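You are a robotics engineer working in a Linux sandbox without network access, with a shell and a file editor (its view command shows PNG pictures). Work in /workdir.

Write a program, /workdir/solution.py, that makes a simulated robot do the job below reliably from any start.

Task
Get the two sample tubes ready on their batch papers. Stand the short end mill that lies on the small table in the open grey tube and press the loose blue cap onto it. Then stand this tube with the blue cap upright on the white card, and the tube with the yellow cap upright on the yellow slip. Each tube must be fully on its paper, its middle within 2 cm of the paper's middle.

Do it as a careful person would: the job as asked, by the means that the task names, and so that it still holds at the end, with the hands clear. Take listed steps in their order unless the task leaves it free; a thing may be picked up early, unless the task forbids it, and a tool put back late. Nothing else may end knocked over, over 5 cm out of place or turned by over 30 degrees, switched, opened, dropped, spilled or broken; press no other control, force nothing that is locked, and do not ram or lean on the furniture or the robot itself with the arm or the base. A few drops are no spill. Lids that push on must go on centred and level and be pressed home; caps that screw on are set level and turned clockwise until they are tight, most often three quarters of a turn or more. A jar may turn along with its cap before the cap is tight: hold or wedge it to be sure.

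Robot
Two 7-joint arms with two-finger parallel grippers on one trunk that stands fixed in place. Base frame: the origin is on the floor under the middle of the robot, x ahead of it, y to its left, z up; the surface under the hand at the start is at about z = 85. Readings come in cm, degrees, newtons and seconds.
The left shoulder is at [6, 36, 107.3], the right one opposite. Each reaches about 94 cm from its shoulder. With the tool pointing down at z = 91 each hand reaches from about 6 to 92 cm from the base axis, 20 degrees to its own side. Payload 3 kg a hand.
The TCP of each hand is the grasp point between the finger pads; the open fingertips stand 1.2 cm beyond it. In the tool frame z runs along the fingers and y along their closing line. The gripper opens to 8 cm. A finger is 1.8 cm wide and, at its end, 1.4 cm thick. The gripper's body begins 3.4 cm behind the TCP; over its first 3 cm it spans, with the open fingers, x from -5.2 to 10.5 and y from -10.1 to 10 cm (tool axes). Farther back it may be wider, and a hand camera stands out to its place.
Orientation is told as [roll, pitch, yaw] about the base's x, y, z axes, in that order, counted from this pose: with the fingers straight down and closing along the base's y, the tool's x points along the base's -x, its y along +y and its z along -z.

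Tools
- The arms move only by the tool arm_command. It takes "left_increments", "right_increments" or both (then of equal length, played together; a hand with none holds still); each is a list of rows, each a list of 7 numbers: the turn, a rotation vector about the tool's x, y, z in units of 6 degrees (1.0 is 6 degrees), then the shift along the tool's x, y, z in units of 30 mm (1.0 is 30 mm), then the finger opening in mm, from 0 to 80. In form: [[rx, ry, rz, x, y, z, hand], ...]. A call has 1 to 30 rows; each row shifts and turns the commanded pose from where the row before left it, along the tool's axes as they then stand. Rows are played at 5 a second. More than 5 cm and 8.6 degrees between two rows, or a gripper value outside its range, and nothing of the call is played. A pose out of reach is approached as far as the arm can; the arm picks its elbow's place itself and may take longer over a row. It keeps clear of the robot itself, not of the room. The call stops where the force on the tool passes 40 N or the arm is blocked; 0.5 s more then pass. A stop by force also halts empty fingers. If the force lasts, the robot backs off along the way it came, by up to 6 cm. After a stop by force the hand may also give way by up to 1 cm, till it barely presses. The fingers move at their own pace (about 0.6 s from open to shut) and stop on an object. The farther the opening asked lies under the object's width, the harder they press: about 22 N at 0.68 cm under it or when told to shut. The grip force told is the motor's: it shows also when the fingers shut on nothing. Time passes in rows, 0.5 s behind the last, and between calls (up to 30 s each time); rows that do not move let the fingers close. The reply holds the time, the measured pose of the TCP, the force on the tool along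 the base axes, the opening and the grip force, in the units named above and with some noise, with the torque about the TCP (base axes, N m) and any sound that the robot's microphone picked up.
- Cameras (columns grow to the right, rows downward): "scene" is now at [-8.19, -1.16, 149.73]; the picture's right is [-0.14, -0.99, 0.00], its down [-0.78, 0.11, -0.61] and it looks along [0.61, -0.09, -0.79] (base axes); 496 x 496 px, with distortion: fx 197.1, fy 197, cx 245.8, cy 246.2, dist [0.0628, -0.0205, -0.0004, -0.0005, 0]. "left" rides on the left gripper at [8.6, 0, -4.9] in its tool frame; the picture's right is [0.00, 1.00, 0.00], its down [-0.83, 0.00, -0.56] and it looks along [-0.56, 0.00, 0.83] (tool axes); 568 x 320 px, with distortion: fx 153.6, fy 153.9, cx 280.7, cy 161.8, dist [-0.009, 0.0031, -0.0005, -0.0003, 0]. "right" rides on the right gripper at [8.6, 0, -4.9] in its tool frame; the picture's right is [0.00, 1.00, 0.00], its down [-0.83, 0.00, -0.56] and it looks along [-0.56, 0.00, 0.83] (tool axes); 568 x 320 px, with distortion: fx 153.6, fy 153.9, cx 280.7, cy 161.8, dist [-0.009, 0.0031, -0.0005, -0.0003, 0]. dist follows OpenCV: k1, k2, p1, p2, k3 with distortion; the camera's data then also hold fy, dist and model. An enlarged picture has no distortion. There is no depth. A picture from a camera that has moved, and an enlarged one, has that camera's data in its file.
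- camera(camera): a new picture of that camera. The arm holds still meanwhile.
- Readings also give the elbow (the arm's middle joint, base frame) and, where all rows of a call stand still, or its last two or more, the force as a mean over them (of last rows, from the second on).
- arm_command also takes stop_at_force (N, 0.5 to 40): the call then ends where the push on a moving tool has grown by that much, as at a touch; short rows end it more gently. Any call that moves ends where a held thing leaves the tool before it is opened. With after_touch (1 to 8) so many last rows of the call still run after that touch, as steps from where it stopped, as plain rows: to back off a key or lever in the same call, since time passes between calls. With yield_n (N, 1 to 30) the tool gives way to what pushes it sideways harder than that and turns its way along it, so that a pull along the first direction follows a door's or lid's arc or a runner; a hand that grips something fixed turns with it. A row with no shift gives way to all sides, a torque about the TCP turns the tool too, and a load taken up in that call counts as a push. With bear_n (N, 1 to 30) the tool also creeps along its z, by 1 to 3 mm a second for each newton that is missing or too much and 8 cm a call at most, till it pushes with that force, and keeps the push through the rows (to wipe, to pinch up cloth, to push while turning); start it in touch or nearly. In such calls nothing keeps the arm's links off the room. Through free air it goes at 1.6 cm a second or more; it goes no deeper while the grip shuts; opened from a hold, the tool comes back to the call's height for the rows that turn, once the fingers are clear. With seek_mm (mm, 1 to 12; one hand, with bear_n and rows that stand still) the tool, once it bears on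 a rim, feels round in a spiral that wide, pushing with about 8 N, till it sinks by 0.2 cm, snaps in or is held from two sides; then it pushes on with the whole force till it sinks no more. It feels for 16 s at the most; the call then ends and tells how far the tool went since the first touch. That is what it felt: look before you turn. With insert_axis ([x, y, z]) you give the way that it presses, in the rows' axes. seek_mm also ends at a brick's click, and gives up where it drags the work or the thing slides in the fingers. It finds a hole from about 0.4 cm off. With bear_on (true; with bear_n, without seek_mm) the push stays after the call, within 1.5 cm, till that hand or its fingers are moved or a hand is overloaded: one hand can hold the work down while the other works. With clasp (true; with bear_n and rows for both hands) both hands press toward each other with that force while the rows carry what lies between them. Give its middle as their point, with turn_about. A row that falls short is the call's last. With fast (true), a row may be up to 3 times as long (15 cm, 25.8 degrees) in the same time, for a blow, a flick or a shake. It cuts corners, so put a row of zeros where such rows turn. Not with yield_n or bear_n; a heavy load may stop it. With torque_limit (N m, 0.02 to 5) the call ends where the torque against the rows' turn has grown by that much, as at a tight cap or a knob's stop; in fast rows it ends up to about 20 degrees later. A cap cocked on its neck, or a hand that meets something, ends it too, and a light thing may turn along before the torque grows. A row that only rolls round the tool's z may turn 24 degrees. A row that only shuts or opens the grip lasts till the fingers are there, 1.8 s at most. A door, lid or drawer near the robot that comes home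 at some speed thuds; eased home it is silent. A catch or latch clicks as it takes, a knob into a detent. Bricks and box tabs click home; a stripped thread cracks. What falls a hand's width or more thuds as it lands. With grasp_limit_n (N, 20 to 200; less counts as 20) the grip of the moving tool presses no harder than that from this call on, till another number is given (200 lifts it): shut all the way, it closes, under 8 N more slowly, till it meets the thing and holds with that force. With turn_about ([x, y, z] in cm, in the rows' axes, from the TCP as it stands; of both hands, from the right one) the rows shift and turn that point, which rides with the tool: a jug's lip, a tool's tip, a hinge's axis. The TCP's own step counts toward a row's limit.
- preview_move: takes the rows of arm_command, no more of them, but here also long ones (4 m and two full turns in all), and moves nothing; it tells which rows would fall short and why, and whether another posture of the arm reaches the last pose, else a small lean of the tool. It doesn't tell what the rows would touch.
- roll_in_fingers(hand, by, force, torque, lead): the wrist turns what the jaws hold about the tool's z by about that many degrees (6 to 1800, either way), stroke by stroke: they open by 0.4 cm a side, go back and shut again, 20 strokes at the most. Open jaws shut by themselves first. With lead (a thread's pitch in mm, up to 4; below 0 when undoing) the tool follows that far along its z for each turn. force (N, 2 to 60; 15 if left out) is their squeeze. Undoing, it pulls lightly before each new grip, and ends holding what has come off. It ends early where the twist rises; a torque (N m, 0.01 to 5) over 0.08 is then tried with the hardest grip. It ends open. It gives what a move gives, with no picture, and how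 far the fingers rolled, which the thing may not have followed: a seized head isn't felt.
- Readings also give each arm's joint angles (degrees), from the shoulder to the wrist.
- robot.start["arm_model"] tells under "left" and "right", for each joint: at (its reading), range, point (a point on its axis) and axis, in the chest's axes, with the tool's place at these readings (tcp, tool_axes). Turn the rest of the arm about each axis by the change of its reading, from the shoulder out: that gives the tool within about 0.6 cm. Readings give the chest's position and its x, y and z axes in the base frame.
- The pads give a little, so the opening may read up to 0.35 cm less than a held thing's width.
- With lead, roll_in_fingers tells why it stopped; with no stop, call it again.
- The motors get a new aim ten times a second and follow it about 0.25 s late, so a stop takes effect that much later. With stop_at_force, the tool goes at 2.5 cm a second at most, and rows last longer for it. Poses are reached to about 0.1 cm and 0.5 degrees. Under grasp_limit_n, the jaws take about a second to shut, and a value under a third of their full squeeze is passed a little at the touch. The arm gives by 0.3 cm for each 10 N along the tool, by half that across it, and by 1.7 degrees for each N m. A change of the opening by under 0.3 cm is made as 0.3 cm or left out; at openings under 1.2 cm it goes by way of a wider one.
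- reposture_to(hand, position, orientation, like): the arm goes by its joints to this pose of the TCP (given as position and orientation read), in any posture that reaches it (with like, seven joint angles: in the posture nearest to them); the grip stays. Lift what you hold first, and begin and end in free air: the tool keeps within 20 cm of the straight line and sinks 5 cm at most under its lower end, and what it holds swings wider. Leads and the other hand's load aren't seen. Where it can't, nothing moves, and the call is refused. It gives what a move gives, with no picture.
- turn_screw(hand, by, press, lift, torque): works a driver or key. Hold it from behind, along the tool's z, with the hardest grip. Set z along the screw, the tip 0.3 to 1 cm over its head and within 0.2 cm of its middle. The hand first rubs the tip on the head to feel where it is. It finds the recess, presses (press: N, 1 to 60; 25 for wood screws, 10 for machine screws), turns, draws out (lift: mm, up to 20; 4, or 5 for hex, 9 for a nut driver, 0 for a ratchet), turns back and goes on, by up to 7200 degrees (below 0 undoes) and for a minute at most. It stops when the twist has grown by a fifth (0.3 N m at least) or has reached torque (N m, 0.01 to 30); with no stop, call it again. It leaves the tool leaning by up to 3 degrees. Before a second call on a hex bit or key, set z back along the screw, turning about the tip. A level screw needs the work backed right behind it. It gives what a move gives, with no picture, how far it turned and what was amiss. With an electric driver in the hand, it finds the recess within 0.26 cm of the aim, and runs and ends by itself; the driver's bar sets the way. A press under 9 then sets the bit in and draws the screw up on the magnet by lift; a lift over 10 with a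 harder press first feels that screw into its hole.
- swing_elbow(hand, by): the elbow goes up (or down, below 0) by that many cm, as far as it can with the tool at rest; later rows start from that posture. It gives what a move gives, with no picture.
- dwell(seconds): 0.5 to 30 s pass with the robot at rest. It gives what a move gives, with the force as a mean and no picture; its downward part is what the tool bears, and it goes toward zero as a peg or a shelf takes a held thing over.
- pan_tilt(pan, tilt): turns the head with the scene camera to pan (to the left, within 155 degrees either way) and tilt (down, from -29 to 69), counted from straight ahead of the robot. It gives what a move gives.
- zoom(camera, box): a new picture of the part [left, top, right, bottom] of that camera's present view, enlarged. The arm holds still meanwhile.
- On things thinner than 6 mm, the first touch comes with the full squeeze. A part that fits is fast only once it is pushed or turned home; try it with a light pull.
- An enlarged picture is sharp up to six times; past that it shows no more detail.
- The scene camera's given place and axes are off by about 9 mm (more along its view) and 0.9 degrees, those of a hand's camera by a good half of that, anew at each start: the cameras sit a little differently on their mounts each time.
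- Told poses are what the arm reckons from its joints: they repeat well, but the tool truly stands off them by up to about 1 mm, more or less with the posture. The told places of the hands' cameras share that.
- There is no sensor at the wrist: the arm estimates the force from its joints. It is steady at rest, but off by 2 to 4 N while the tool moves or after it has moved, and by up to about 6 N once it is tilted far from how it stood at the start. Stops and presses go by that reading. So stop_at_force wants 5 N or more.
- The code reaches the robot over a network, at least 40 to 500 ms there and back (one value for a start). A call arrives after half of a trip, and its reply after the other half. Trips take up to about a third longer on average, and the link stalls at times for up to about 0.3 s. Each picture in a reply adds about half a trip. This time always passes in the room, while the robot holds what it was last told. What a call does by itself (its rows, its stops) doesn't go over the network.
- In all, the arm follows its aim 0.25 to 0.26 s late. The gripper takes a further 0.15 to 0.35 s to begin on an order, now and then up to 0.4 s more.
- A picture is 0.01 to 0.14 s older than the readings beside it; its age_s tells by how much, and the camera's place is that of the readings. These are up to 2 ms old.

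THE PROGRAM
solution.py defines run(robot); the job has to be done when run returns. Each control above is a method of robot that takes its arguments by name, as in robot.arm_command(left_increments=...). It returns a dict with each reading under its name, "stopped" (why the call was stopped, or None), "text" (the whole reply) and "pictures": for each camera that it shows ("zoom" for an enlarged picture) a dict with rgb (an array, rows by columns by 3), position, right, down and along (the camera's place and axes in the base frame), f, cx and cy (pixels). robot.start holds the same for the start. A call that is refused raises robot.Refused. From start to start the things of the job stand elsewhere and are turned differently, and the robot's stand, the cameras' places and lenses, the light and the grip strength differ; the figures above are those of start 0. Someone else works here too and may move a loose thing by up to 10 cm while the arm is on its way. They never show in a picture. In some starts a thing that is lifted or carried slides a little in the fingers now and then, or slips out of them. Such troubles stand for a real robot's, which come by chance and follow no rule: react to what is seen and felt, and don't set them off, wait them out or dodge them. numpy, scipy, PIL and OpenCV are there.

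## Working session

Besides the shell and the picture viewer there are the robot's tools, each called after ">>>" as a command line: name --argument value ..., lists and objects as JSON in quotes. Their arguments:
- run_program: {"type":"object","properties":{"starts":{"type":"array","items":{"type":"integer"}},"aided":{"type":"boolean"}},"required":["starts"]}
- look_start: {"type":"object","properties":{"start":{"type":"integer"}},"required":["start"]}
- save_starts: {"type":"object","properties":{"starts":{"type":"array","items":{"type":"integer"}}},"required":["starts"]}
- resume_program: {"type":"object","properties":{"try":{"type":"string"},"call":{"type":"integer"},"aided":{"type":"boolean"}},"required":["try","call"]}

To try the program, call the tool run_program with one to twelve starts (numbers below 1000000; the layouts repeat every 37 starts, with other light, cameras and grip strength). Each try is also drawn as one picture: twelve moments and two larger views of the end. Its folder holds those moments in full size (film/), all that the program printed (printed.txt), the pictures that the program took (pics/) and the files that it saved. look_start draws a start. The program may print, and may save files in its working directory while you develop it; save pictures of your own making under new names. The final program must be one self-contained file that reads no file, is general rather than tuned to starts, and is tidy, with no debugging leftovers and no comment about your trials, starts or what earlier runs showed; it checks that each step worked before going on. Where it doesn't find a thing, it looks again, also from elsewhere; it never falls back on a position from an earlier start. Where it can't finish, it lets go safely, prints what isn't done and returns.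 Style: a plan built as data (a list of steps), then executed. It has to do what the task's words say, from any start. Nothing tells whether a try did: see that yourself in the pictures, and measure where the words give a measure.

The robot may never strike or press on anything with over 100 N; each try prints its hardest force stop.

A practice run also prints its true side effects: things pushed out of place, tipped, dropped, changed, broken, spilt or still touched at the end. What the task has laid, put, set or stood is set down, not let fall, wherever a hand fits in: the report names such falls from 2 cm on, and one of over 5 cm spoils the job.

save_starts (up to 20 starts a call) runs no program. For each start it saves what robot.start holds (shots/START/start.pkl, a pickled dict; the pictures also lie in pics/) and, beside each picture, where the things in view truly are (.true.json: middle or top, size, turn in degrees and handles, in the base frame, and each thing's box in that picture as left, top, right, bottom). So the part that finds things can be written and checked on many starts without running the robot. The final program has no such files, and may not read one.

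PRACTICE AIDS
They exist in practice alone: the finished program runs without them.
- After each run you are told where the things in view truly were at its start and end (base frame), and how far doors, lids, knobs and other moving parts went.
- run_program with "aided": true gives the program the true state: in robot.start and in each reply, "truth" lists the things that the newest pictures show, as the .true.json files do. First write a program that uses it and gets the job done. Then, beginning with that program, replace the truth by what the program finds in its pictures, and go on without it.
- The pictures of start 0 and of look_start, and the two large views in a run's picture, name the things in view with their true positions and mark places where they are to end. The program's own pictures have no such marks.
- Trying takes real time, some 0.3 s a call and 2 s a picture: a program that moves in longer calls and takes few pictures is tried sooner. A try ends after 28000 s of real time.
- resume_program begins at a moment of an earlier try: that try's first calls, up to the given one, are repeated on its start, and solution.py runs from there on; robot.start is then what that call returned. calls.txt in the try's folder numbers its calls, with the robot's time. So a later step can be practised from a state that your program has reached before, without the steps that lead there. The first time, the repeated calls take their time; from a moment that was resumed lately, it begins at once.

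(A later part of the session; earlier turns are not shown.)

```bash
cd /workdir && ls . src dev runs | head -150 && wc -l src/*.py dev/*.py && cat src/a_base.py src/b_arms.py
```

```text
.:
dev
pics
runs
shots
solution.py
src
start0

dev:
aided.py
build.py
data.py
hooks.py
layouts.py
lib0.py
m.png
mont.py
off.py
show.py
t1.py
t2.py
t3.py
t4.py
t5.py
t6.py
t7.py
t8.py

runs:
002_start0
003_start0
004_start6
005_start6
006_start6
007_start0
007_start1
007_start10
007_start13
007_start16
007_start19
007_start3
007_start4
007_start5
007_start7
007_start8
007_start9
008_start0
008_start4
009_start0
009_start4
010_start1
010_start10
010_start13
010_start16
010_start18
010_start2
010_start3
010_start4
010_start5
010_start6
010_start7
010_start9

src:
a_base.py
b_arms.py
c_vision.py
c_vision2.py
d_plan.py
e_job.py
   91 src/a_base.py
  104 src/b_arms.py
   63 src/c_vision.py
  174 src/c_vision2.py
  214 src/d_plan.py
  266 src/e_job.py
   23 dev/aided.py
    7 dev/build.py
   21 dev/data.py
   81 dev/hooks.py
   14 dev/layouts.py
   40 dev/lib0.py
   17 dev/mont.py
   33 dev/off.py
   10 dev/show.py
   21 dev/t1.py
   27 dev/t2.py
   14 dev/t3.py
   14 dev/t4.py
   27 dev/t5.py
    4 dev/t6.py
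   30 dev/t7.py
   10 dev/t8.py
 1305 total
"""Put the end mill in the grey tube, cap it, and stand both tubes on their batch papers.

Lengths are in cm and angles in degrees, in the base frame. A pose, of a hand or of a
thing, is the array (x, y, z, yaw, pitch). At pitch 0 a hand points down and a thing
stands upright; a lying thing has pitch -90, and its yaw leads from its top to its foot.
"""
from dataclasses import dataclass
from functools import lru_cache, partial
from itertools import product
from typing import Callable

import cv2
import numpy as np
from scipy import ndimage
from scipy.optimize import least_squares
from scipy.spatial.transform import Rotation

TABLE = 85.0
TRAVEL = TABLE + 19.5
SIDE = {"left": 1, "right": -1}
OTHER = {"left": "right", "right": "left"}

TUBE_RADIUS, TUBE_HEIGHT = 1.4, 9.4
CAP_RADIUS, CAP_HEIGHT, CAP_ROOF = 1.625, 1.4, 0.3
MILL_RADIUS, MILL_LENGTH = 0.5, 8.9
PAPER_LENGTH, PAPER_WIDTH = 12.7, 7.62
RIM = TABLE + TUBE_HEIGHT
CAP_ON_TUBE = TUBE_HEIGHT / 2 + CAP_ROOF - CAP_HEIGHT / 2
FINGERTIP = 1.2


class Setback(Exception):
    """A move or a check went wrong; the step is taken up again after a new look."""


# ---------------------------------------------------------------- geometry

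def pose_of(x, y, z, yaw=0.0, pitch=0.0):
    return np.array([x, y, z, yaw, pitch], float)


def shifted(pose, x=0.0, y=0.0, z=0.0, yaw=0.0, pitch=0.0):
    return pose + pose_of(x, y, z, yaw, pitch)


def at_height(pose, z):
    return shifted(pose, z=z - pose[2])


def axes(pose):
    """The pose's x, y and z axes, as columns."""
    yaw, pitch = np.radians(pose[3:])
    cy, sy, cp, sp = np.cos(yaw), np.sin(yaw), np.cos(pitch), np.sin(pitch)
    return np.array([[-cy * cp, -sy, -cy * sp], [-sy * cp, cy, -sy * sp], [sp, 0.0, -cp]])


def placed(points, pose):
    return points @ axes(pose).T + pose[:3]


def apart(a, b):
    """The level distance between two places."""
    return float(np.hypot(a[0] - b[0], a[1] - b[1]))


def wrapped(angle):
    return (angle + 180.0) % 360.0 - 180.0


def lies(pose):
    return abs(pose[4]) > 45


@dataclass
class Hold:
    """How a thing sits in a hand: its middle in the tool frame, and its pitch against the tool."""
    offset: np.ndarray
    pitch: float

    @classmethod
    def between(cls, tool, thing):
        return cls(axes(tool).T @ (thing[:3] - tool[:3]), thing[4] - tool[4])

    def thing(self, tool):
        return pose_of(*placed(self.offset, tool), tool[3], tool[4] + self.pitch)

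    def tool(self, thing, yaw):
        turned = pose_of(0, 0, 0, yaw, thing[4] - self.pitch)
        return shifted(turned, *(thing[:3] - axes(turned) @ self.offset))


# ---------------------------------------------------------------- arms

def tool_frame(reply, hand):
    turn = Rotation.from_euler("xyz", reply[f"{hand}_orientation"], degrees=True)
    return np.array(reply[f"{hand}_position"], float), turn.as_matrix() @ np.diag([-1.0, 1.0, -1.0])


class Arms:
    """Leads the hands through poses and keeps track of where they were sent."""

    def __init__(self, robot):
        self.robot = robot
        self.reply = robot.start
        self.opening = dict.fromkeys(SIDE, 8.0)
        self.pose, self.frame = {}, {}
        for hand in SIDE:
            self._start_from_reading(hand)

    def measured(self, hand):
        position, turn = tool_frame(self.reply, hand)
        middle = -55.0 * SIDE[hand]
        yaw = middle + wrapped(np.degrees(np.arctan2(-turn[0, 1], turn[1, 1])) - middle)
        return pose_of(*position, yaw, np.degrees(np.arctan2(turn[2, 0], -turn[2, 2])))

    def width(self, hand):
        return self.reply[f"{hand}_width"]

    def push(self, hand):
        return self.reply[f"{hand}_contact_force"][2]

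    def _start_from_reading(self, hand):
        self.pose[hand], self.frame[hand] = self.measured(hand), tool_frame(self.reply, hand)

    def _rows(self, hand, path, step, turn_step):
        rows, last = [], self.pose[hand]
        position, turn = self.frame[hand]
        for goal in path:
            change = goal - last
            count = int(max(np.linalg.norm(change[:3]) / step, np.linalg.norm(change[3:]) / turn_step)) + 1
            for part in np.arange(1, count + 1) / count:
                pose = last + part * change
                spin = np.degrees(Rotation.from_matrix(turn.T @ axes(pose)).as_rotvec())
                shift = turn.T @ (pose[:3] - position)
                rows.append([*(spin / 6).tolist(), *(shift / 3).tolist(), 10 * self.opening[hand]])
                position, turn = pose[:3], axes(pose)
            last = goal
        return rows

    def _play(self, paths, step, **limits):
        """Plays the paths together and tells whether the robot stopped on the way."""
        rows = {hand: self._rows(hand, path, step, 7.0) for hand, path in paths.items()}
        count = max(map(len, rows.values())) + 1
        for hand, own in rows.items():
            own += [[0.0] * 6 + [10 * self.opening[hand]]] * (count - len(own))
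        for first in range(0, count, 30):
            batch = {f"{hand}_increments": own[first:first + 30] for hand, own in rows.items()}
            self.reply = self.robot.arm_command(**batch, **limits)
            if self.reply["stopped"] or "out of reach" in self.reply["text"]:
                for hand in paths:
                    self._start_from_reading(hand)
                return True
        for hand, path in paths.items():
            self._arrive(hand, path[-1])
        return False

    def _arrive(self, hand, pose):
        """Half of what the hand is off its aim is made good in its next move."""
        position, turn = tool_frame(self.reply, hand)
        self.pose[hand] = pose
        self.frame[hand] = (pose[:3] + position) / 2, Rotation.from_matrix([axes(pose), turn]).mean().as_matrix()

    def move_both(self, paths, step=4.0):
        if self._play(paths, step):
            raise Setback(self.reply["stopped"] or "a hand fell short of its aim")

    def move(self, hand, *path, step=3.0):
        self.move_both({hand: path}, step)

    def feel(self, hand, goal, force=7.0, step=0.5):
        """Goes slowly to the goal and tells whether something was met before it."""
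        return self._play({hand: [goal]}, step, stop_at_force=force)

    def grip(self, hand, opening):
        self.opening[hand] = opening
        self.reply = self.robot.arm_command(**{f"{hand}_increments": [[0.0] * 6 + [10 * opening]] * 2})

    def route(self, hand, goal):
        """The path to the goal that passes over everything on the table."""
        here = self.pose[hand]
        if np.allclose(here, goal, atol=0.3):
            return [goal]
        return [at_height(here, max(here[2], TRAVEL)), at_height(goal, max(goal[2], TRAVEL)), goal]

    def travel(self, goals):
        self.move_both({hand: self.route(hand, goal) for hand, goal in goals.items()})

    def can_follow(self, hand, path):
        rows = self._rows(hand, path, 40.0, 45.0)[:30]
        try:
            return "fall short" not in self.robot.preview_move(**{f"{hand}_increments": rows})["text"]
        except self.robot.Refused:
            return False
```

```bash
cd /workdir && cat src/c_vision.py src/c_vision2.py
```

```text
# ---------------------------------------------------------------- pictures

def shades(rgb):
    """Lightness, blueness and greenness on a log scale, so that steps don't depend on the light."""
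    logs = np.log(np.asarray(rgb, np.float32) + 8)
    return logs @ np.float32([[1 / 3, -1, -0.5], [1 / 3, 0, 1], [1 / 3, 1, -0.5]])


class View:
    """An enlarged picture, with the place and axes that the robot tells for its camera."""

    def __init__(self, camera, picture, carrier, mounts):
        self.camera, self.carrier, self.mounts = camera, carrier, mounts
        self.shades = shades(picture["rgb"])
        self.size = np.array(self.shades.shape[1::-1])
        self.position = np.array(picture["position"], float)
        self.axes = np.column_stack([picture[key] for key in ("right", "down", "along")])
        self.focal, self.middle = picture["f"], np.array([picture["cx"], picture["cy"]])

    def frame(self):
        """The camera's place and axes, corrected by what is known of its mount."""
        error = self.mounts[self.camera]
        turn = cv2.Rodrigues(self.carrier @ np.radians(error[3:]))[0]
        return self.position + self.carrier @ error[:3], turn @ self.axes

    def project(self, points):
        position, turn = self.frame()
        local = (points - position) @ turn
        return self.middle + self.focal * local[..., :2] / np.maximum(local[..., 2:], 0.1)

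    def holds(self, pixels, margin=2):
        return np.all((pixels > margin) & (pixels < self.size - 1 - margin), axis=-1)

    def scale(self, place):
        """Pixels for each cm at a place."""
        return self.focal / max((place[:3] - self.position) @ self.axes[:, 2], 1.0)


class Eyes:
    """Takes enlarged pictures of given places."""

    def __init__(self, robot):
        self.robot = robot
        self.mounts = {camera: np.zeros(6) for camera in ("scene", *SIDE)}
        self.wide = {hand: robot.start["pictures"][hand] for hand in SIDE}
        robot.pan_tilt(pan=0, tilt=45)
        self.wide["scene"] = robot.camera(camera="scene")["pictures"]["scene"]

    def view(self, camera, points, reply):
        """A picture that just holds the points; the reply tells where the hands are."""
        turn = np.eye(3)
        if camera in SIDE:
            (now, turn), (then, first_turn) = tool_frame(reply, camera), tool_frame(self.robot.start, camera)
            points = (points - now) @ turn @ first_turn.T + then
        wide = View(camera, self.wide[camera], np.eye(3), {camera: np.zeros(6)})
        pixels, size = wide.project(points), wide.size - 1
        low, high = np.clip(pixels.min(axis=0), 0, size), np.clip(pixels.max(axis=0), 0, size)
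        span = size * np.clip(((high - low) / size).max(), 1 / 6, 1)
        low = np.clip((low + high - span) / 2, 0, size - span)
        box = [int(value) for value in (*low, *(low + span))]
        return View(camera, self.robot.zoom(camera=camera, box=box)["pictures"]["zoom"], turn, self.mounts)


# ---------------------------------------------------------------- measuring things by their outlines

def cylinder(radius, height, bevel=0.0):
    rings = ((radius - bevel, -height / 2), (radius, bevel - height / 2), (radius, height / 2))
    angles = np.linspace(0, 2 * np.pi, 48, endpoint=False)
    return np.array([(size * np.cos(a), size * np.sin(a), z) for size, z in rings for a in angles])


# A part is a convex body in the thing's own frame (z leads from top to foot), with the weights
# that its edge gives to steps in lightness, blueness, greenness and lightness of either sign.
SHEET = np.array(list(product((-0.5, 0.5), (-0.5, 0.5), (-0.05,)))) * [PAPER_LENGTH, PAPER_WIDTH, 1]
GREY, BLUE, YELLOW = (0, 5, 0, 3.5), (0, 1.8, -0.2, 0.6), (0, -1.4, 0.5, 0.6)
BODY = cylinder(TUBE_RADIUS, TUBE_HEIGHT), GREY
LID = cylinder(CAP_RADIUS, CAP_HEIGHT, 0.08)
PARTS = {
    "card": [(SHEET, (3, 0, 0, 0))],
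    "slip": [(SHEET, (1.5, -2.5, 1, 0))],
    "mill": [(cylinder(MILL_RADIUS, MILL_LENGTH, 0.15), (0, -1.5, 0, 3))],
    "cap": [(LID, BLUE)],
    "tube": [BODY],
    "capped": [(LID - [0, 0, CAP_ON_TUBE], BLUE), BODY],
    "yellow": [(LID - [0, 0, CAP_ON_TUBE], YELLOW), BODY],
}


def extent(shape, pose, margin):
    """The corners of a box round a thing."""
    half = np.abs(np.vstack([corners for corners, _ in PARTS[shape]])).max(axis=0) + margin
    return placed(np.array(list(product((-1, 1), repeat=3))) * half, pose)


@dataclass
class Outline:
    """Points along a thing's outline in a view, in the thing's frame, with their normals in the view."""
    view: View
    points: np.ndarray
    normals: np.ndarray
    weights: np.ndarray

    @classmethod
    def of(cls, view, shape, pose):
        points, normals, weights, in_front = [], [], [], []
        for corners, look in PARTS[shape]:
            pixels = view.project(placed(corners, pose)).astype(np.float32)
            ring = cv2.convexHull(pixels, returnPoints=False)[:, 0]
            ring = np.append(ring, ring[0])
            sides = np.diff(pixels[ring], axis=0)
            run = np.append(0, np.cumsum(np.linalg.norm(sides, axis=1)))
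            for place in (np.arange(80) + 0.5) / 80 * run[-1]:
                k = np.searchsorted(run, place) - 1
                length = run[k + 1] - run[k]
                point = corners[ring[k]] + (place - run[k]) / length * (corners[ring[k + 1]] - corners[ring[k]])
                pixel = pixels[ring[k]] + (place - run[k]) / length * sides[k]
                if view.holds(pixel) and all(cv2.pointPolygonTest(hull, pixel.tolist(), True) < -3 for hull in in_front):
                    points.append(point)
                    normals.append(sides[k, ::-1] * [1, -1] / length)
                    weights.append(look)
            in_front.append(pixels[ring])
        return cls(view, np.reshape(points, (-1, 3)), np.reshape(normals, (-1, 2)), np.reshape(weights, (-1, 4)))

    def reach(self, pose):
        """Where each point lies along its normal, in pixels, with the thing at this pose."""
        return np.sum(self.view.project(placed(self.points, pose)) * self.normals, axis=1)

    def edge_strengths(self, pose, half, blur):
        """How much like the thing's edge the view is, at each pixel up to half along each normal."""
        margin = int(3 * blur) + 1
        out, along = np.arange(-half - margin, half + margin + 1), np.linspace(-3, 3, 5)
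        normals, tangents = self.normals[:, None, None], self.normals[:, None, None, ::-1] * [1, -1]
        where = self.view.project(placed(self.points, pose))[:, None, None]
        where = np.float32(where + out[:, None, None] * normals + along[:, None] * tangents)
        strips = cv2.remap(self.view.shades, where.reshape(len(where), -1, 2), None, cv2.INTER_LINEAR,
                           borderMode=cv2.BORDER_REPLICATE).reshape(*where.shape[:3], 3).mean(axis=2)
        steps = -3 * blur * ndimage.gaussian_filter1d(strips, blur, axis=1, order=1)[:, margin:-margin]
        steps = np.concatenate([steps, np.abs(steps[..., :1])], axis=-1)
        return np.maximum(np.einsum("nkc,nc->nk", steps, self.weights), 0)

    def trace(self, pose, within):
        """Finds the edge near each point; returns its place along the normal and the trust in it."""
        half = int(max(3, within * self.view.scale(pose)))
        strengths = self.edge_strengths(pose, half, 1.3)
        best = strengths.argmax(axis=1)
        inner = np.clip(best, 1, 2 * half - 1)
        before, peak, after = (strengths[np.arange(len(best)), inner + k] for k in (-1, 0, 1))
        fraction = np.clip((after - before) / (2 * (2 * peak - before - after) + 1e-6), -0.5, 0.5)
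        trust = np.where(best == inner, np.clip(2 * peak - 0.3, 0, 1), 0)
        return self.reach(pose) + inner + fraction - half, trust


def outlines(views, shape, pose):
    return [line for line in (Outline.of(view, shape, pose) for view in views) if len(line.points) >= 25]


def search_pose(views, shape, pose, freedoms):
    """The pose within the freedoms (changes of pose, each at its full size) whose outline has most edge."""
    for share in (1.0, 0.3):
        grid = np.array(list(product(np.linspace(-share, share, 15), repeat=len(freedoms))))
        scores = -0.02 * np.sum(grid ** 2, axis=1)
        for line in outlines(views, shape, pose):
            rates = np.array([line.reach(pose + 0.05 * way) - line.reach(pose) for way in freedoms]) / 0.05
            moves = grid @ rates
            half, blur = int(np.abs(moves).max()) + 1, max(1.3, share * np.abs(rates).max() / 14)
            edges = np.tanh(line.edge_strengths(pose, half, blur))
            scores += edges[np.arange(len(edges)), np.rint(moves).astype(int) + half].mean(axis=1)
        pose = pose + grid[scores.argmax()] @ freedoms
    return pose


def softened(misses, trust):
    """Misses in pixels, weighted so that stray edges count little."""
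    return trust * np.sign(misses) * np.sqrt(np.log1p(misses ** 2))


def fit_pose(views, shape, pose, freedoms):
    """Returns the pose that fits the edges best and the share of the outline that bears it out."""
    freedoms = np.array(freedoms, float)
    pose, support = search_pose(views, shape, pose, freedoms), 0.0
    for _ in range(2):
        traced = [(line, *line.trace(pose, 0.1)) for line in outlines(views, shape, pose)]
        if not traced:
            break

        def misfit(amounts):
            moved = pose + amounts @ freedoms
            return np.concatenate([amounts, *(softened(line.reach(moved) - at, trust) for line, at, trust in traced)])

        pose = pose + least_squares(misfit, np.zeros(len(freedoms))).x @ freedoms
        support = min(np.mean(trust * (np.abs(line.reach(pose) - at) < 1.8)) for line, at, trust in traced)
    return pose, support


def on_table(shape, pose, reach):
    """The freedoms of a thing that rests on the table."""
    freedoms = [pose_of(reach, 0, 0), pose_of(0, reach, 0)]
    return freedoms + [pose_of(0, 0, 0, 8)] if lies(pose) or shape in ("card", "slip") else freedoms


def in_fingers(tool, pose):
    """The freedoms of a held thing: to slide, to pivot on the pads, and to seem a little off centre."""
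    across = axes(tool)[:, 1]
    swing = np.radians(12) * np.cross(across, pose[:3] - placed(np.array([0, 0, 0.6]), tool))
    return [pose_of(*axes(pose)[:, 2]), pose_of(*swing, 0, 12), pose_of(*0.3 * across)]


def fit_mounts(views, things, mounts):
    """Corrects the cameras' mounts so that all views agree on where the papers lie."""
    papers = ("card", "slip")
    sizes = np.concatenate([np.repeat((0.9, 0.9) if camera == "scene" else (0.5, 0.5), 3) for camera in mounts])
    values = np.zeros(len(sizes) + 6)

    def adopt(values):
        for k, camera in enumerate(mounts):
            mounts[camera] = values[6 * k:6 * k + 6]
        return {name: shifted(things[name], x, y, yaw=yaw) for name, (x, y, yaw) in zip(papers, values[-6:].reshape(2, 3))}

    for doubt, within in ((1.0, 0.3), (0.2, 0.15)):
        poses, traced = adopt(values), []
        for view, name in product(views, papers):
            reach = doubt * (6.0 if view.camera == "scene" else 2.5)
            pose, _ = fit_pose([view], name, poses[name], on_table(name, poses[name], reach))
            for line in outlines([view], name, pose):
                at, trust = line.trace(pose, within)
                if trust.mean() > 0.5:
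                    traced.append((name, line, at, trust))

        def misfit(values):
            poses = adopt(values)
            misses = [softened(line.reach(poses[name]) - at, trust) for name, line, at, trust in traced]
            return np.concatenate([values[:-6] / sizes, *misses])

        values = least_squares(misfit, values).x
    things.update(adopt(values))
```

```bash
cd /workdir && cat src/d_plan.py
```

```text
# ---------------------------------------------------------------- choosing grasps, paths and spots

LIFT = 2.5
LEAST_GAP = 1.2
LOW_GRIP = TABLE + FINGERTIP + 0.07
TUBE_GRIP = 2.65
RESTING = {hand: pose_of(34, 39 * side, TABLE + 35) for hand, side in SIDE.items()}


@dataclass
class Way:
    """One way to take a thing with one hand and bring it somewhere."""
    cost: float
    hand: str
    hold: Hold
    grasp: np.ndarray
    release: np.ndarray


def block(x, y, z, spacing):
    spans = [np.linspace(low, high, int((high - low) / spacing) + 2) for low, high in (x, y, z)]
    return np.stack(np.meshgrid(*spans), -1).reshape(-1, 3)


@lru_cache
def hand_points(opening):
    """Points that fill the fingers, the gripper's body, its camera and the wrist."""
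    finger = block((-1, 1), (opening / 2, opening / 2 + 2.4), (-3.4, FINGERTIP), 1.6)
    return np.vstack([finger, finger * [1, -1, 1],
                      block((-5.2, 3.5), (-10.2, 10.2), (-10.5, -3.4), 2.2),
                      block((3.5, 10.5), (-2.5, 2.5), (-8.0, -3.4), 2.4),
                      block((-6.5, 6.5), (-12.0, 12.0), (-32.0, -10.5), 3.3)])


def posts(things, without=()):
    """Whatever rises from the table, as upright cylinders (x, y, radius, top)."""
    found = []
    for name, pose in things.items():
        if name in without or name in ("card", "slip"):
            continue
        if name == "pad":
            middles, radius, height = placed(block((-4, 4), (-2.3, 2.3), (0, 0), 4.7), pose), 4.0, 1.6
        elif name in ("cup", "stamp"):
            middles, radius, height = [pose], 3.8, 6.0 if name == "cup" else 7.8
        elif name == "cap":
            middles, radius, height = [pose], 1.8, 2 * (pose[2] - TABLE)
        else:
            radius = MILL_RADIUS + 0.3 if name == "mill" else CAP_RADIUS
            middles = placed(np.outer(np.linspace(-4, 4, 5) if lies(pose) else [0], [0, 0, 1]), pose)
            height = 2 * radius if lies(pose) else TUBE_HEIGHT + CAP_ROOF
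        found += [(x, y, radius, TABLE + height) for x, y, *_ in middles]
    return np.array(found or [(0, 0, 0, 0)], float)


def gaps(points, obstacles, shifts=((0.0, 0.0),)):
    """For each level shift of the points, how clear they are of the obstacles."""
    low = points[points[:, 2] < obstacles[:, 3].max() + 2]
    moved = low[None, :, None, :2] + np.asarray(shifts)[:, None, None]
    beside = np.linalg.norm(moved - obstacles[:, :2], axis=-1) - obstacles[:, 2]
    above = 2 * (low[:, None, 2] - obstacles[:, 3])
    return np.maximum(beside, above).min(axis=(1, 2), initial=4.0)


def bearing(hand, place):
    return np.degrees(np.arctan2(place[1] - 36 * SIDE[hand], place[0] - 6))


def strain(hand, pose):
    """How near the pose is to the limits of the arm; infinite beyond them."""
    along = axes(pose)[:, 2]
    wrist = pose[:3] - 20.7 * along
    reach = wrist - [6, 36 * SIDE[hand], 107.3]
    span = np.hypot(reach @ along, np.linalg.norm(np.cross(reach, along)) - 8.8)
    twist = SIDE[hand] * (pose[3] - bearing(hand, wrist))
    within = -195 < twist < (135 if lies(pose) else 100) and -225 <= SIDE[hand] * pose[3] <= 120
    across = -SIDE[hand] * pose[1]
    if not (within and 26 < span < 70 and abs(wrist[1]) < 50 and across < 20):
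        return np.inf
    return (max(0, span - 60) + max(0, 35 - span) + max(0, across - 8)) / 5 + abs(twist + 30) / 200


def awkwardness(hand, pose, opening, obstacles):
    """The cost of having the hand at a pose; infinite where it can't be or would touch something."""
    cost = strain(hand, pose)
    if np.isinf(cost):
        return cost
    gap = gaps(placed(hand_points(opening), pose), obstacles)[0]
    return cost + 4 / gap - 1 if gap >= LEAST_GAP else np.inf


def best_first(ways):
    return sorted((way for way in ways if np.isfinite(way.cost)), key=lambda way: way.cost)


def end_for_end(pose):
    return shifted(pose, yaw=180)


def raising_ways(lying, goal, hold, opening, around_start, around_goal):
    """Ways to take a lying thing by its top and bring it upright, with the hand on its side."""
    for hand, side in SIDE.items():
        for turns in (-360, 0, 360):
            grasp = hold.tool(lying, wrapped(lying[3]) + turns)
            cost = awkwardness(hand, grasp, opening, around_start)
            for swing in (60, 75, 90, 105, 120) if np.isfinite(cost) else ():
                release = hold.tool(goal, side * swing)
                total = cost + awkwardness(hand, release, opening, around_goal) + abs(swing - 85) / 50
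                yield Way(total, hand, hold, grasp, release)


def fill_ways(things):
    """The mill goes in shank first, unless its fluted end is out of the hands' reach."""
    hold = Hold(np.array([0.5 - MILL_LENGTH / 2, 0, LOW_GRIP - TABLE - MILL_RADIUS]), -90.0)
    goal = pose_of(*things["tube"][:2], RIM + 1.6 - MILL_LENGTH / 2)
    obstacles = posts(things, ["mill"]), posts(things, ["mill", "tube"])
    return best_first(raising_ways(things["mill"], goal, hold, 3.0, *obstacles))


def cap_ways(things):
    hold = Hold(np.array([0, 0, LOW_GRIP - TABLE - CAP_HEIGHT / 2]), 0.0)
    goal = shifted(things["tube"], z=CAP_ON_TUBE)
    around_cap, around_tube = posts(things, ["cap"]), posts(things, ["cap", "tube"])
    ways = []
    for hand, side in SIDE.items():
        yaws = side * np.arange(-180.0, 91.0, 15.0)
        ends = [[(awkwardness(hand, hold.tool(pose, yaw), 5.0, obstacles), yaw) for yaw in yaws]
                for pose, obstacles in ((things["cap"], around_cap), (goal, around_tube))]
        press_cost, press_yaw = min(ends[1])
        ways += [Way(cost + press_cost, hand, hold, hold.tool(things["cap"], yaw), hold.tool(goal, press_yaw))
                 for cost, yaw in ends[0]]
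    return best_first(ways)


def carry_ways(things, name, spot):
    tube, goal, obstacles = things[name], pose_of(*spot[:2], TABLE + TUBE_HEIGHT / 2), posts(things, [name])
    ways = []
    for (hand, side), lean in product(SIDE.items(), (0, -20, 20, -35)):
        hold = Hold.between(pose_of(0, 0, TUBE_GRIP, 0, lean), pose_of(0, 0, 0))
        for yaw in side * np.arange(-180.0, 91.0, 15.0):
            grasp, release = hold.tool(tube, yaw), hold.tool(goal, yaw)
            if np.isfinite(strain(hand, shifted(grasp, z=7)) + strain(hand, shifted(release, z=7))):
                cost = awkwardness(hand, grasp, 5.0, obstacles) + awkwardness(hand, release, 5.0, obstacles)
                ways.append(Way(cost + abs(lean) / 12, hand, hold, grasp, release))
    return best_first(ways)


def table_grid(things):
    """Places that lie between the things, and so on the table."""
    hull = cv2.convexHull(np.float32([pose[:2] for pose in things.values()]))
    places = product(np.arange(20.0, 95.0, 3.0), np.arange(-45.0, 46.0, 3.0))
    return np.array([place for place in places if cv2.pointPolygonTest(hull, place, False) > 0])


def free_spots(things, name, towards):
    """Bare places for a tube, off the papers, the nearest to its way towards a place first."""
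    grid, obstacles = table_grid(things), posts(things, [name])
    room = (np.linalg.norm(grid[:, None] - obstacles[:, :2], axis=-1) - obstacles[:, 2]).min(axis=1)
    for paper in ("card", "slip"):
        local = np.abs((grid - things[paper][:2]) @ axes(things[paper])[:2, :2])
        room = np.minimum(room, 1.5 + (local - [PAPER_LENGTH / 2, PAPER_WIDTH / 2]).max(axis=1))
    return sorted(grid[room > 5.5], key=lambda spot: apart(spot, things[name]) + 1.2 * apart(spot, towards))


def standing_at(things, name, spot):
    return {**things, name: pose_of(*spot[:2], TABLE + TUBE_HEIGHT / 2)}


def low_path(things, name, hold, start, end):
    """A path at the start's height that takes a held tube round the other things, or else over them."""
    load = placed(block((-1.3, 1.3), (-1.3, 1.3), (-4.7, 4.7), 2.0), hold.thing(start))
    points, obstacles = np.vstack([placed(hand_points(2.8), start), load]), posts(things, [name])
    least = min(3.0, gaps(points, obstacles, [(0, 0), (end - start)[:2]]).min() - 0.2)
    detours = sorted(table_grid(things), key=lambda place: apart(start, place) + apart(place, end))
    for place in [(start + end)[:2] / 2, *detours]:
        via = pose_of(*place, *start[2:])
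        track = np.vstack([np.linspace(start, via, 20), np.linspace(via, end, 20)])
        if gaps(points, obstacles, (track - start)[:, :2]).min() >= least:
            return [via, end]
    return [at_height(start, TRAVEL), at_height(end, TRAVEL), end]


def workable(things):
    """Whether the hands have room for what is still to be put in and on the grey tube."""
    return all(ways(things) for name, ways in (("mill", fill_ways), ("cap", cap_ways)) if name in things)


def room_making_move(things):
    """Which tube to set aside, and where, so that the hands get room."""
    middle = np.mean([things["card"][:2], things["slip"][:2], things["cap"][:2]], axis=0)
    for name, towards in (("tube", middle), ("yellow", things["slip"])):
        if name == "yellow" and not workable({key: things[key] for key in things if key != name}):
            break
        for spot in free_spots(things, name, towards):
            if workable(standing_at(things, name, spot)) and carry_ways(things, name, spot):
                return name, spot
    busy = [things[name] for name in ("mill", "cap", "tube") if name in things]
    spots = sorted(free_spots(things, "yellow", things["slip"]),
                   key=lambda spot: -min(20, *(apart(spot, pose) for pose in busy)))
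    for spot in spots:
        if apart(spot, things["yellow"]) > 5 and carry_ways(things, "yellow", spot):
            return "yellow", spot
    raise Setback("there is no room for the hands")


def next_stop(things, name, goal):
    """The goal itself, or else a place from where the tube can be taken on to it."""
    if carry_ways(things, name, goal):
        return goal
    for spot in free_spots(things, name, goal):
        if carry_ways(things, name, spot) and carry_ways(standing_at(things, name, spot), name, goal):
            return spot
    raise Setback(f"no hand can bring the {name} to its paper")
```

```bash
cd /workdir && cat src/e_job.py
```

```text
# ---------------------------------------------------------------- the work

GRIP_WIDTH = {"mill": (0.6, 1.15), "cap": (2.85, 3.45), "tube": (2.4, 3.35), "yellow": (2.4, 3.35)}


class Job:
    """What is known of the table, and the skills that change it."""

    def __init__(self, robot):
        self.arms, self.eyes = Arms(robot), Eyes(robot)
        self.things = {}
        self.filled = self.capped = self.calibrated = False
        self.way_back = None

    # ---- looking

    def view(self, camera, points):
        return self.eyes.view(camera, points, self.arms.reply)

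    def table_views(self, attempt):
        papers = [self.things[name][1] for name in ("card", "slip") if name in self.things]
        middle = np.clip(np.mean(papers), -8, 8) if len(papers) == 2 else 0.0
        x, out, turn = ((55, 28, 90), (45, 24, 60), (64, 24, 120))[attempt % 3]
        self.arms.travel({hand: pose_of(x, middle + side * out, TABLE + 32, -side * turn) for hand, side in SIDE.items()})
        views = []
        for hand, side in SIDE.items():
            half = np.array(list(product((22, 88), (middle - 7 * side, middle + 37 * side), (TABLE, RIM))))
            views += [self.view(hand, half[::2]), self.view("scene", half)]
        return views

    def survey(self, attempt=0):
        views = self.table_views(attempt)
        self.things = find_things(views, self.filled, self.capped)
        if not self.calibrated:
            self.calibrate(views)
            self.things = find_things(views, self.filled, self.capped)

    def calibrate(self, views):
        """Each hand looks at a paper from several sides, which tells how the cameras sit."""
        papers = dict(zip(SIDE, sorted(("card", "slip"), key=lambda name: -self.things[name][1])))
        for twist, height in ((-150, 20), (-60, 14), (30, 20)):
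            self.arms.travel({hand: pose_of(*self.things[name][:2], TABLE + height, SIDE[hand] * twist)
                              for hand, name in papers.items()})
            views = views + [self.view(hand, extent(name, self.things[name], 1.5)) for hand, name in papers.items()]
        fit_mounts(views, self.things)
        self.calibrated = True

    def examine(self, hand, name, earlier=()):
        """Measures where a thing is from close by; returns the views that were used."""
        views = [*earlier, self.view(hand, extent(name, self.things[name], 1.2))]
        self.things[name] = fit_thing(name, self.things[name], views, self.capped)
        return views

    def examine_from_two_sides(self, hand, name, pose):
        turn = 90 * SIDE[hand] * (-1 if SIDE[hand] * pose[3] > -30 else 1)
        self.arms.move(hand, *self.arms.route(hand, shifted(pose, yaw=turn)))
        views = self.examine(hand, name)
        self.arms.move(hand, pose)
        self.examine(hand, name, views)

    def check_hold(self, hand, name, hold):
        """Makes sure that the thing is still in the fingers; returns how it sits there now."""
        least, most = GRIP_WIDTH[name]
        if not least < self.arms.width(hand) < most:
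            raise Setback(f"the {name} is not in the fingers")
        tool = self.arms.measured(hand)
        view = self.view(hand, extent(name, hold.thing(tool), 1.0))
        return Hold.between(tool, fit_held(name, hold.thing(tool), tool, view, self.capped))

    # ---- taking and letting go

    def choose(self, ways):
        """The first of the ways that its arm can follow, with the other arm out of the way."""
        for way in best_first(way for hand in SIDE for way in [w for w in ways if w.hand == hand][:4]):
            self.arms.travel({OTHER[way.hand]: RESTING[OTHER[way.hand]]})
            above = [at_height(way.grasp, TRAVEL), *self.transfer(way.hand, at_height(way.release, TRAVEL))]
            if self.arms.can_follow(way.hand, [*self.arms.route(way.hand, way.grasp), *above, way.release]):
                return way
        raise Setback("no arm can reach")

    @staticmethod
    def transfer(hand, goal):
        """The hand turns while it still points down, and tips onto its side only at the goal."""
        if not lies(goal):
            return [goal]
        return [pose_of(*goal[:3], SIDE[hand] * min(SIDE[hand] * goal[3], 50)), goal]

    def take(self, way, name, opening):
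        hand, arms = way.hand, self.arms
        above = at_height(way.grasp, RIM + 4.5)
        if name == "cap":
            self.examine_from_two_sides(hand, name, above)
        else:
            arms.travel({hand: above})
            self.examine(hand, name)
        arms.opening[hand] = opening
        arms.move(hand, at_height(self.grasp_now(way, name), above[2]))
        if arms.feel(hand, shifted(self.grasp_now(way, name), z=1.0)):
            raise Setback(f"the fingers met something on their way to the {name}")
        self.examine(hand, name)
        grasp = self.grasp_now(way, name)
        if grasp[2] < LOW_GRIP + 0.1:
            arms.move(hand, shifted(grasp, z=0.5))
            if not arms.feel(hand, shifted(grasp, z=-0.8), force=5.0, step=0.15):
                raise Setback("the fingers did not find the table")
            grasp = at_height(grasp, arms.measured(hand)[2] + LOW_GRIP - TABLE - FINGERTIP)
        arms.move(hand, grasp, step=0.5)
        arms.grip(hand, 0.0)
        self.way_back = hand, [grasp]
        self.bring(hand, shifted(grasp, z=LIFT), step=0.8)
        return self.check_hold(hand, name, way.hold)

    def grasp_now(self, way, name):
        thing = self.things[name]
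        return way.hold.tool(thing, way.grasp[3] + (wrapped(thing[3] - way.grasp[3]) if lies(thing) else 0))

    def bring(self, hand, *path, step=2.5):
        self.arms.move(hand, *path, step=step)
        self.way_back[1].extend(path)

    def let_go(self, hand, opening):
        self.arms.grip(hand, opening)
        self.way_back = None

    def withdraw(self, hand):
        here = self.arms.pose[hand]
        if here[2] < TRAVEL:
            self.arms.move(hand, at_height(here, TRAVEL), step=2.0)
        if lies(here):
            self.arms.move(hand, self.transfer(hand, at_height(here, TRAVEL + 2))[0])
        self.arms.opening[hand] = 8.0

    def stand_back(self):
        """Puts down what is held where it was taken, and lifts the hands clear."""
        if self.way_back:
            hand, (grasp, *path) = self.way_back
            if self.arms.width(hand) > 0.5:
                self.arms.move(hand, *reversed(path), shifted(grasp, z=LIFT), step=2.5)
                self.arms.feel(hand, grasp, step=0.3)
            self.let_go(hand, self.arms.width(hand) + 2.2)
        for hand in SIDE:
            self.withdraw(hand)

    # ---- the steps

    def carry(self, name, spot, paper=None):
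        """Takes a standing tube to a spot, low over the table, and sets it down there."""
        way = self.choose(carry_ways(self.things, name, spot))
        hand, arms = way.hand, self.arms
        hold = self.take(way, name, 5.0)
        goal = pose_of(*spot[:2], TABLE + TUBE_HEIGHT / 2)
        start = hold.tool(shifted(self.things[name], z=LIFT), way.grasp[3])
        end = hold.tool(shifted(goal, z=LIFT), way.grasp[3])
        self.bring(hand, start, *low_path(self.things, name, hold, start, end))
        hold = self.check_hold(hand, name, hold)
        if paper:
            self.examine(hand, paper)
            goal[:2] = self.things[paper][:2]
        self.bring(hand, hold.tool(shifted(goal, z=1.0), end[3]), step=1.0)
        if not arms.feel(hand, hold.tool(shifted(goal, z=-0.8), end[3]), force=6.0, step=0.25):
            raise Setback(f"the {name} did not meet the table")
        self.let_go(hand, 5.0)
        self.things[name] = goal
        self.withdraw(hand)

    def make_room(self):
        self.carry(*room_making_move(self.things))

    def fill(self):
        if not workable(self.things):
            return self.make_room()
        way = self.choose(fill_ways(self.things))
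        hand, arms = way.hand, self.arms
        hold = self.take(way, "mill", 3.0)
        turned, tipped = self.transfer(hand, at_height(way.release, TRAVEL))
        self.bring(hand, at_height(arms.pose[hand], TRAVEL), turned)
        self.examine(hand, "tube")
        self.bring(hand, tipped)
        hold = self.check_hold(hand, "mill", hold)
        self.view("scene", extent("tube", shifted(self.things["tube"], z=4), 5))
        lowered = pose_of(*self.things["tube"][:2], RIM + 1.6 - MILL_LENGTH / 2)
        self.bring(hand, hold.tool(at_height(lowered, RIM + 0.8 + MILL_LENGTH / 2), tipped[3]), step=1.0)
        if arms.feel(hand, hold.tool(lowered, tipped[3])):
            raise Setback("the mill did not go into the tube")
        self.let_go(hand, 3.0)
        self.filled = mill_in_tube(self.view(hand, extent("cap", shifted(self.things["tube"], z=4), 1.0)), self.things["tube"])
        self.withdraw(hand)

    def close_tube(self):
        if not workable(self.things):
            return self.make_room()
        way = self.choose(cap_ways(self.things))
        hand, arms, yaw = way.hand, self.arms, way.release[3]
        hold = self.take(way, "cap", 5.0)
        self.bring(hand, at_height(arms.pose[hand], TRAVEL), at_height(way.release, TRAVEL))
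        self.examine_from_two_sides(hand, "tube", shifted(way.release, z=4.5))
        hold = self.check_hold(hand, "cap", hold)
        seat = hold.tool(shifted(self.things["tube"], z=CAP_ON_TUBE), yaw)
        arms.move(hand, shifted(seat, z=1.8), step=1.0)
        self.examine(hand, "tube")
        for along in (0.0, 0.1, -0.1, 0.2, -0.2):
            aim = shifted(seat, *(along * axes(seat)[:, 0]))
            arms.move(hand, shifted(aim, z=1.5), step=0.5)
            if not arms.feel(hand, shifted(aim, z=0.35), force=5.0, step=0.12):
                break
        else:
            raise Setback("the cap did not go over the rim")
        for depth in (0.2, 0.5, 0.8, 1.1, 1.4):
            arms.move(hand, shifted(aim, z=-depth), step=0.2)
            self.capped = "snap" in arms.reply["text"]
            if self.capped:
                break
        arms.move(hand, at_height(aim, arms.measured(hand)[2]), step=0.2)
        self.let_go(hand, 5.0)
        self.withdraw(hand)

    def deliver(self, name, paper):
        stop = next_stop(self.things, name, self.things[paper])
        self.carry(name, stop, paper if apart(stop, self.things[paper]) < 1 else None)

    def is_filled(self):
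        return self.filled

    def is_capped(self):
        return self.capped

    def stands_on(self, name, paper):
        return not lies(self.things[name]) and apart(self.things[name], self.things[paper]) < 1.3


# ---------------------------------------------------------------- the plan

@dataclass
class Step:
    aim: str
    is_done: Callable
    advance: Callable


def build_plan(job):
    return [
        Step("stand the end mill in the grey tube", job.is_filled, job.fill),
        Step("press the blue cap onto the grey tube", job.is_capped, job.close_tube),
        Step("stand the blue-capped tube on the white card",
             partial(job.stands_on, "tube", "card"), partial(job.deliver, "tube", "card")),
        Step("stand the yellow-capped tube on the yellow slip",
             partial(job.stands_on, "yellow", "slip"), partial(job.deliver, "yellow", "slip")),
    ]


def run(robot):
    job = Job(robot)
    plan = build_plan(job)
    pending, setbacks = plan, 0
    for _ in range(20):
        try:
            job.stand_back()
            job.survey()
            pending = [step for step in plan if not step.is_done()]
            if not pending or setbacks > 5:
                break
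            pending[0].advance()
        except Setback as setback:
            setbacks += 1
            print(f"setback: {setback}")
    print("not done: " + "; ".join(step.aim for step in pending) if pending else "all steps done")
```

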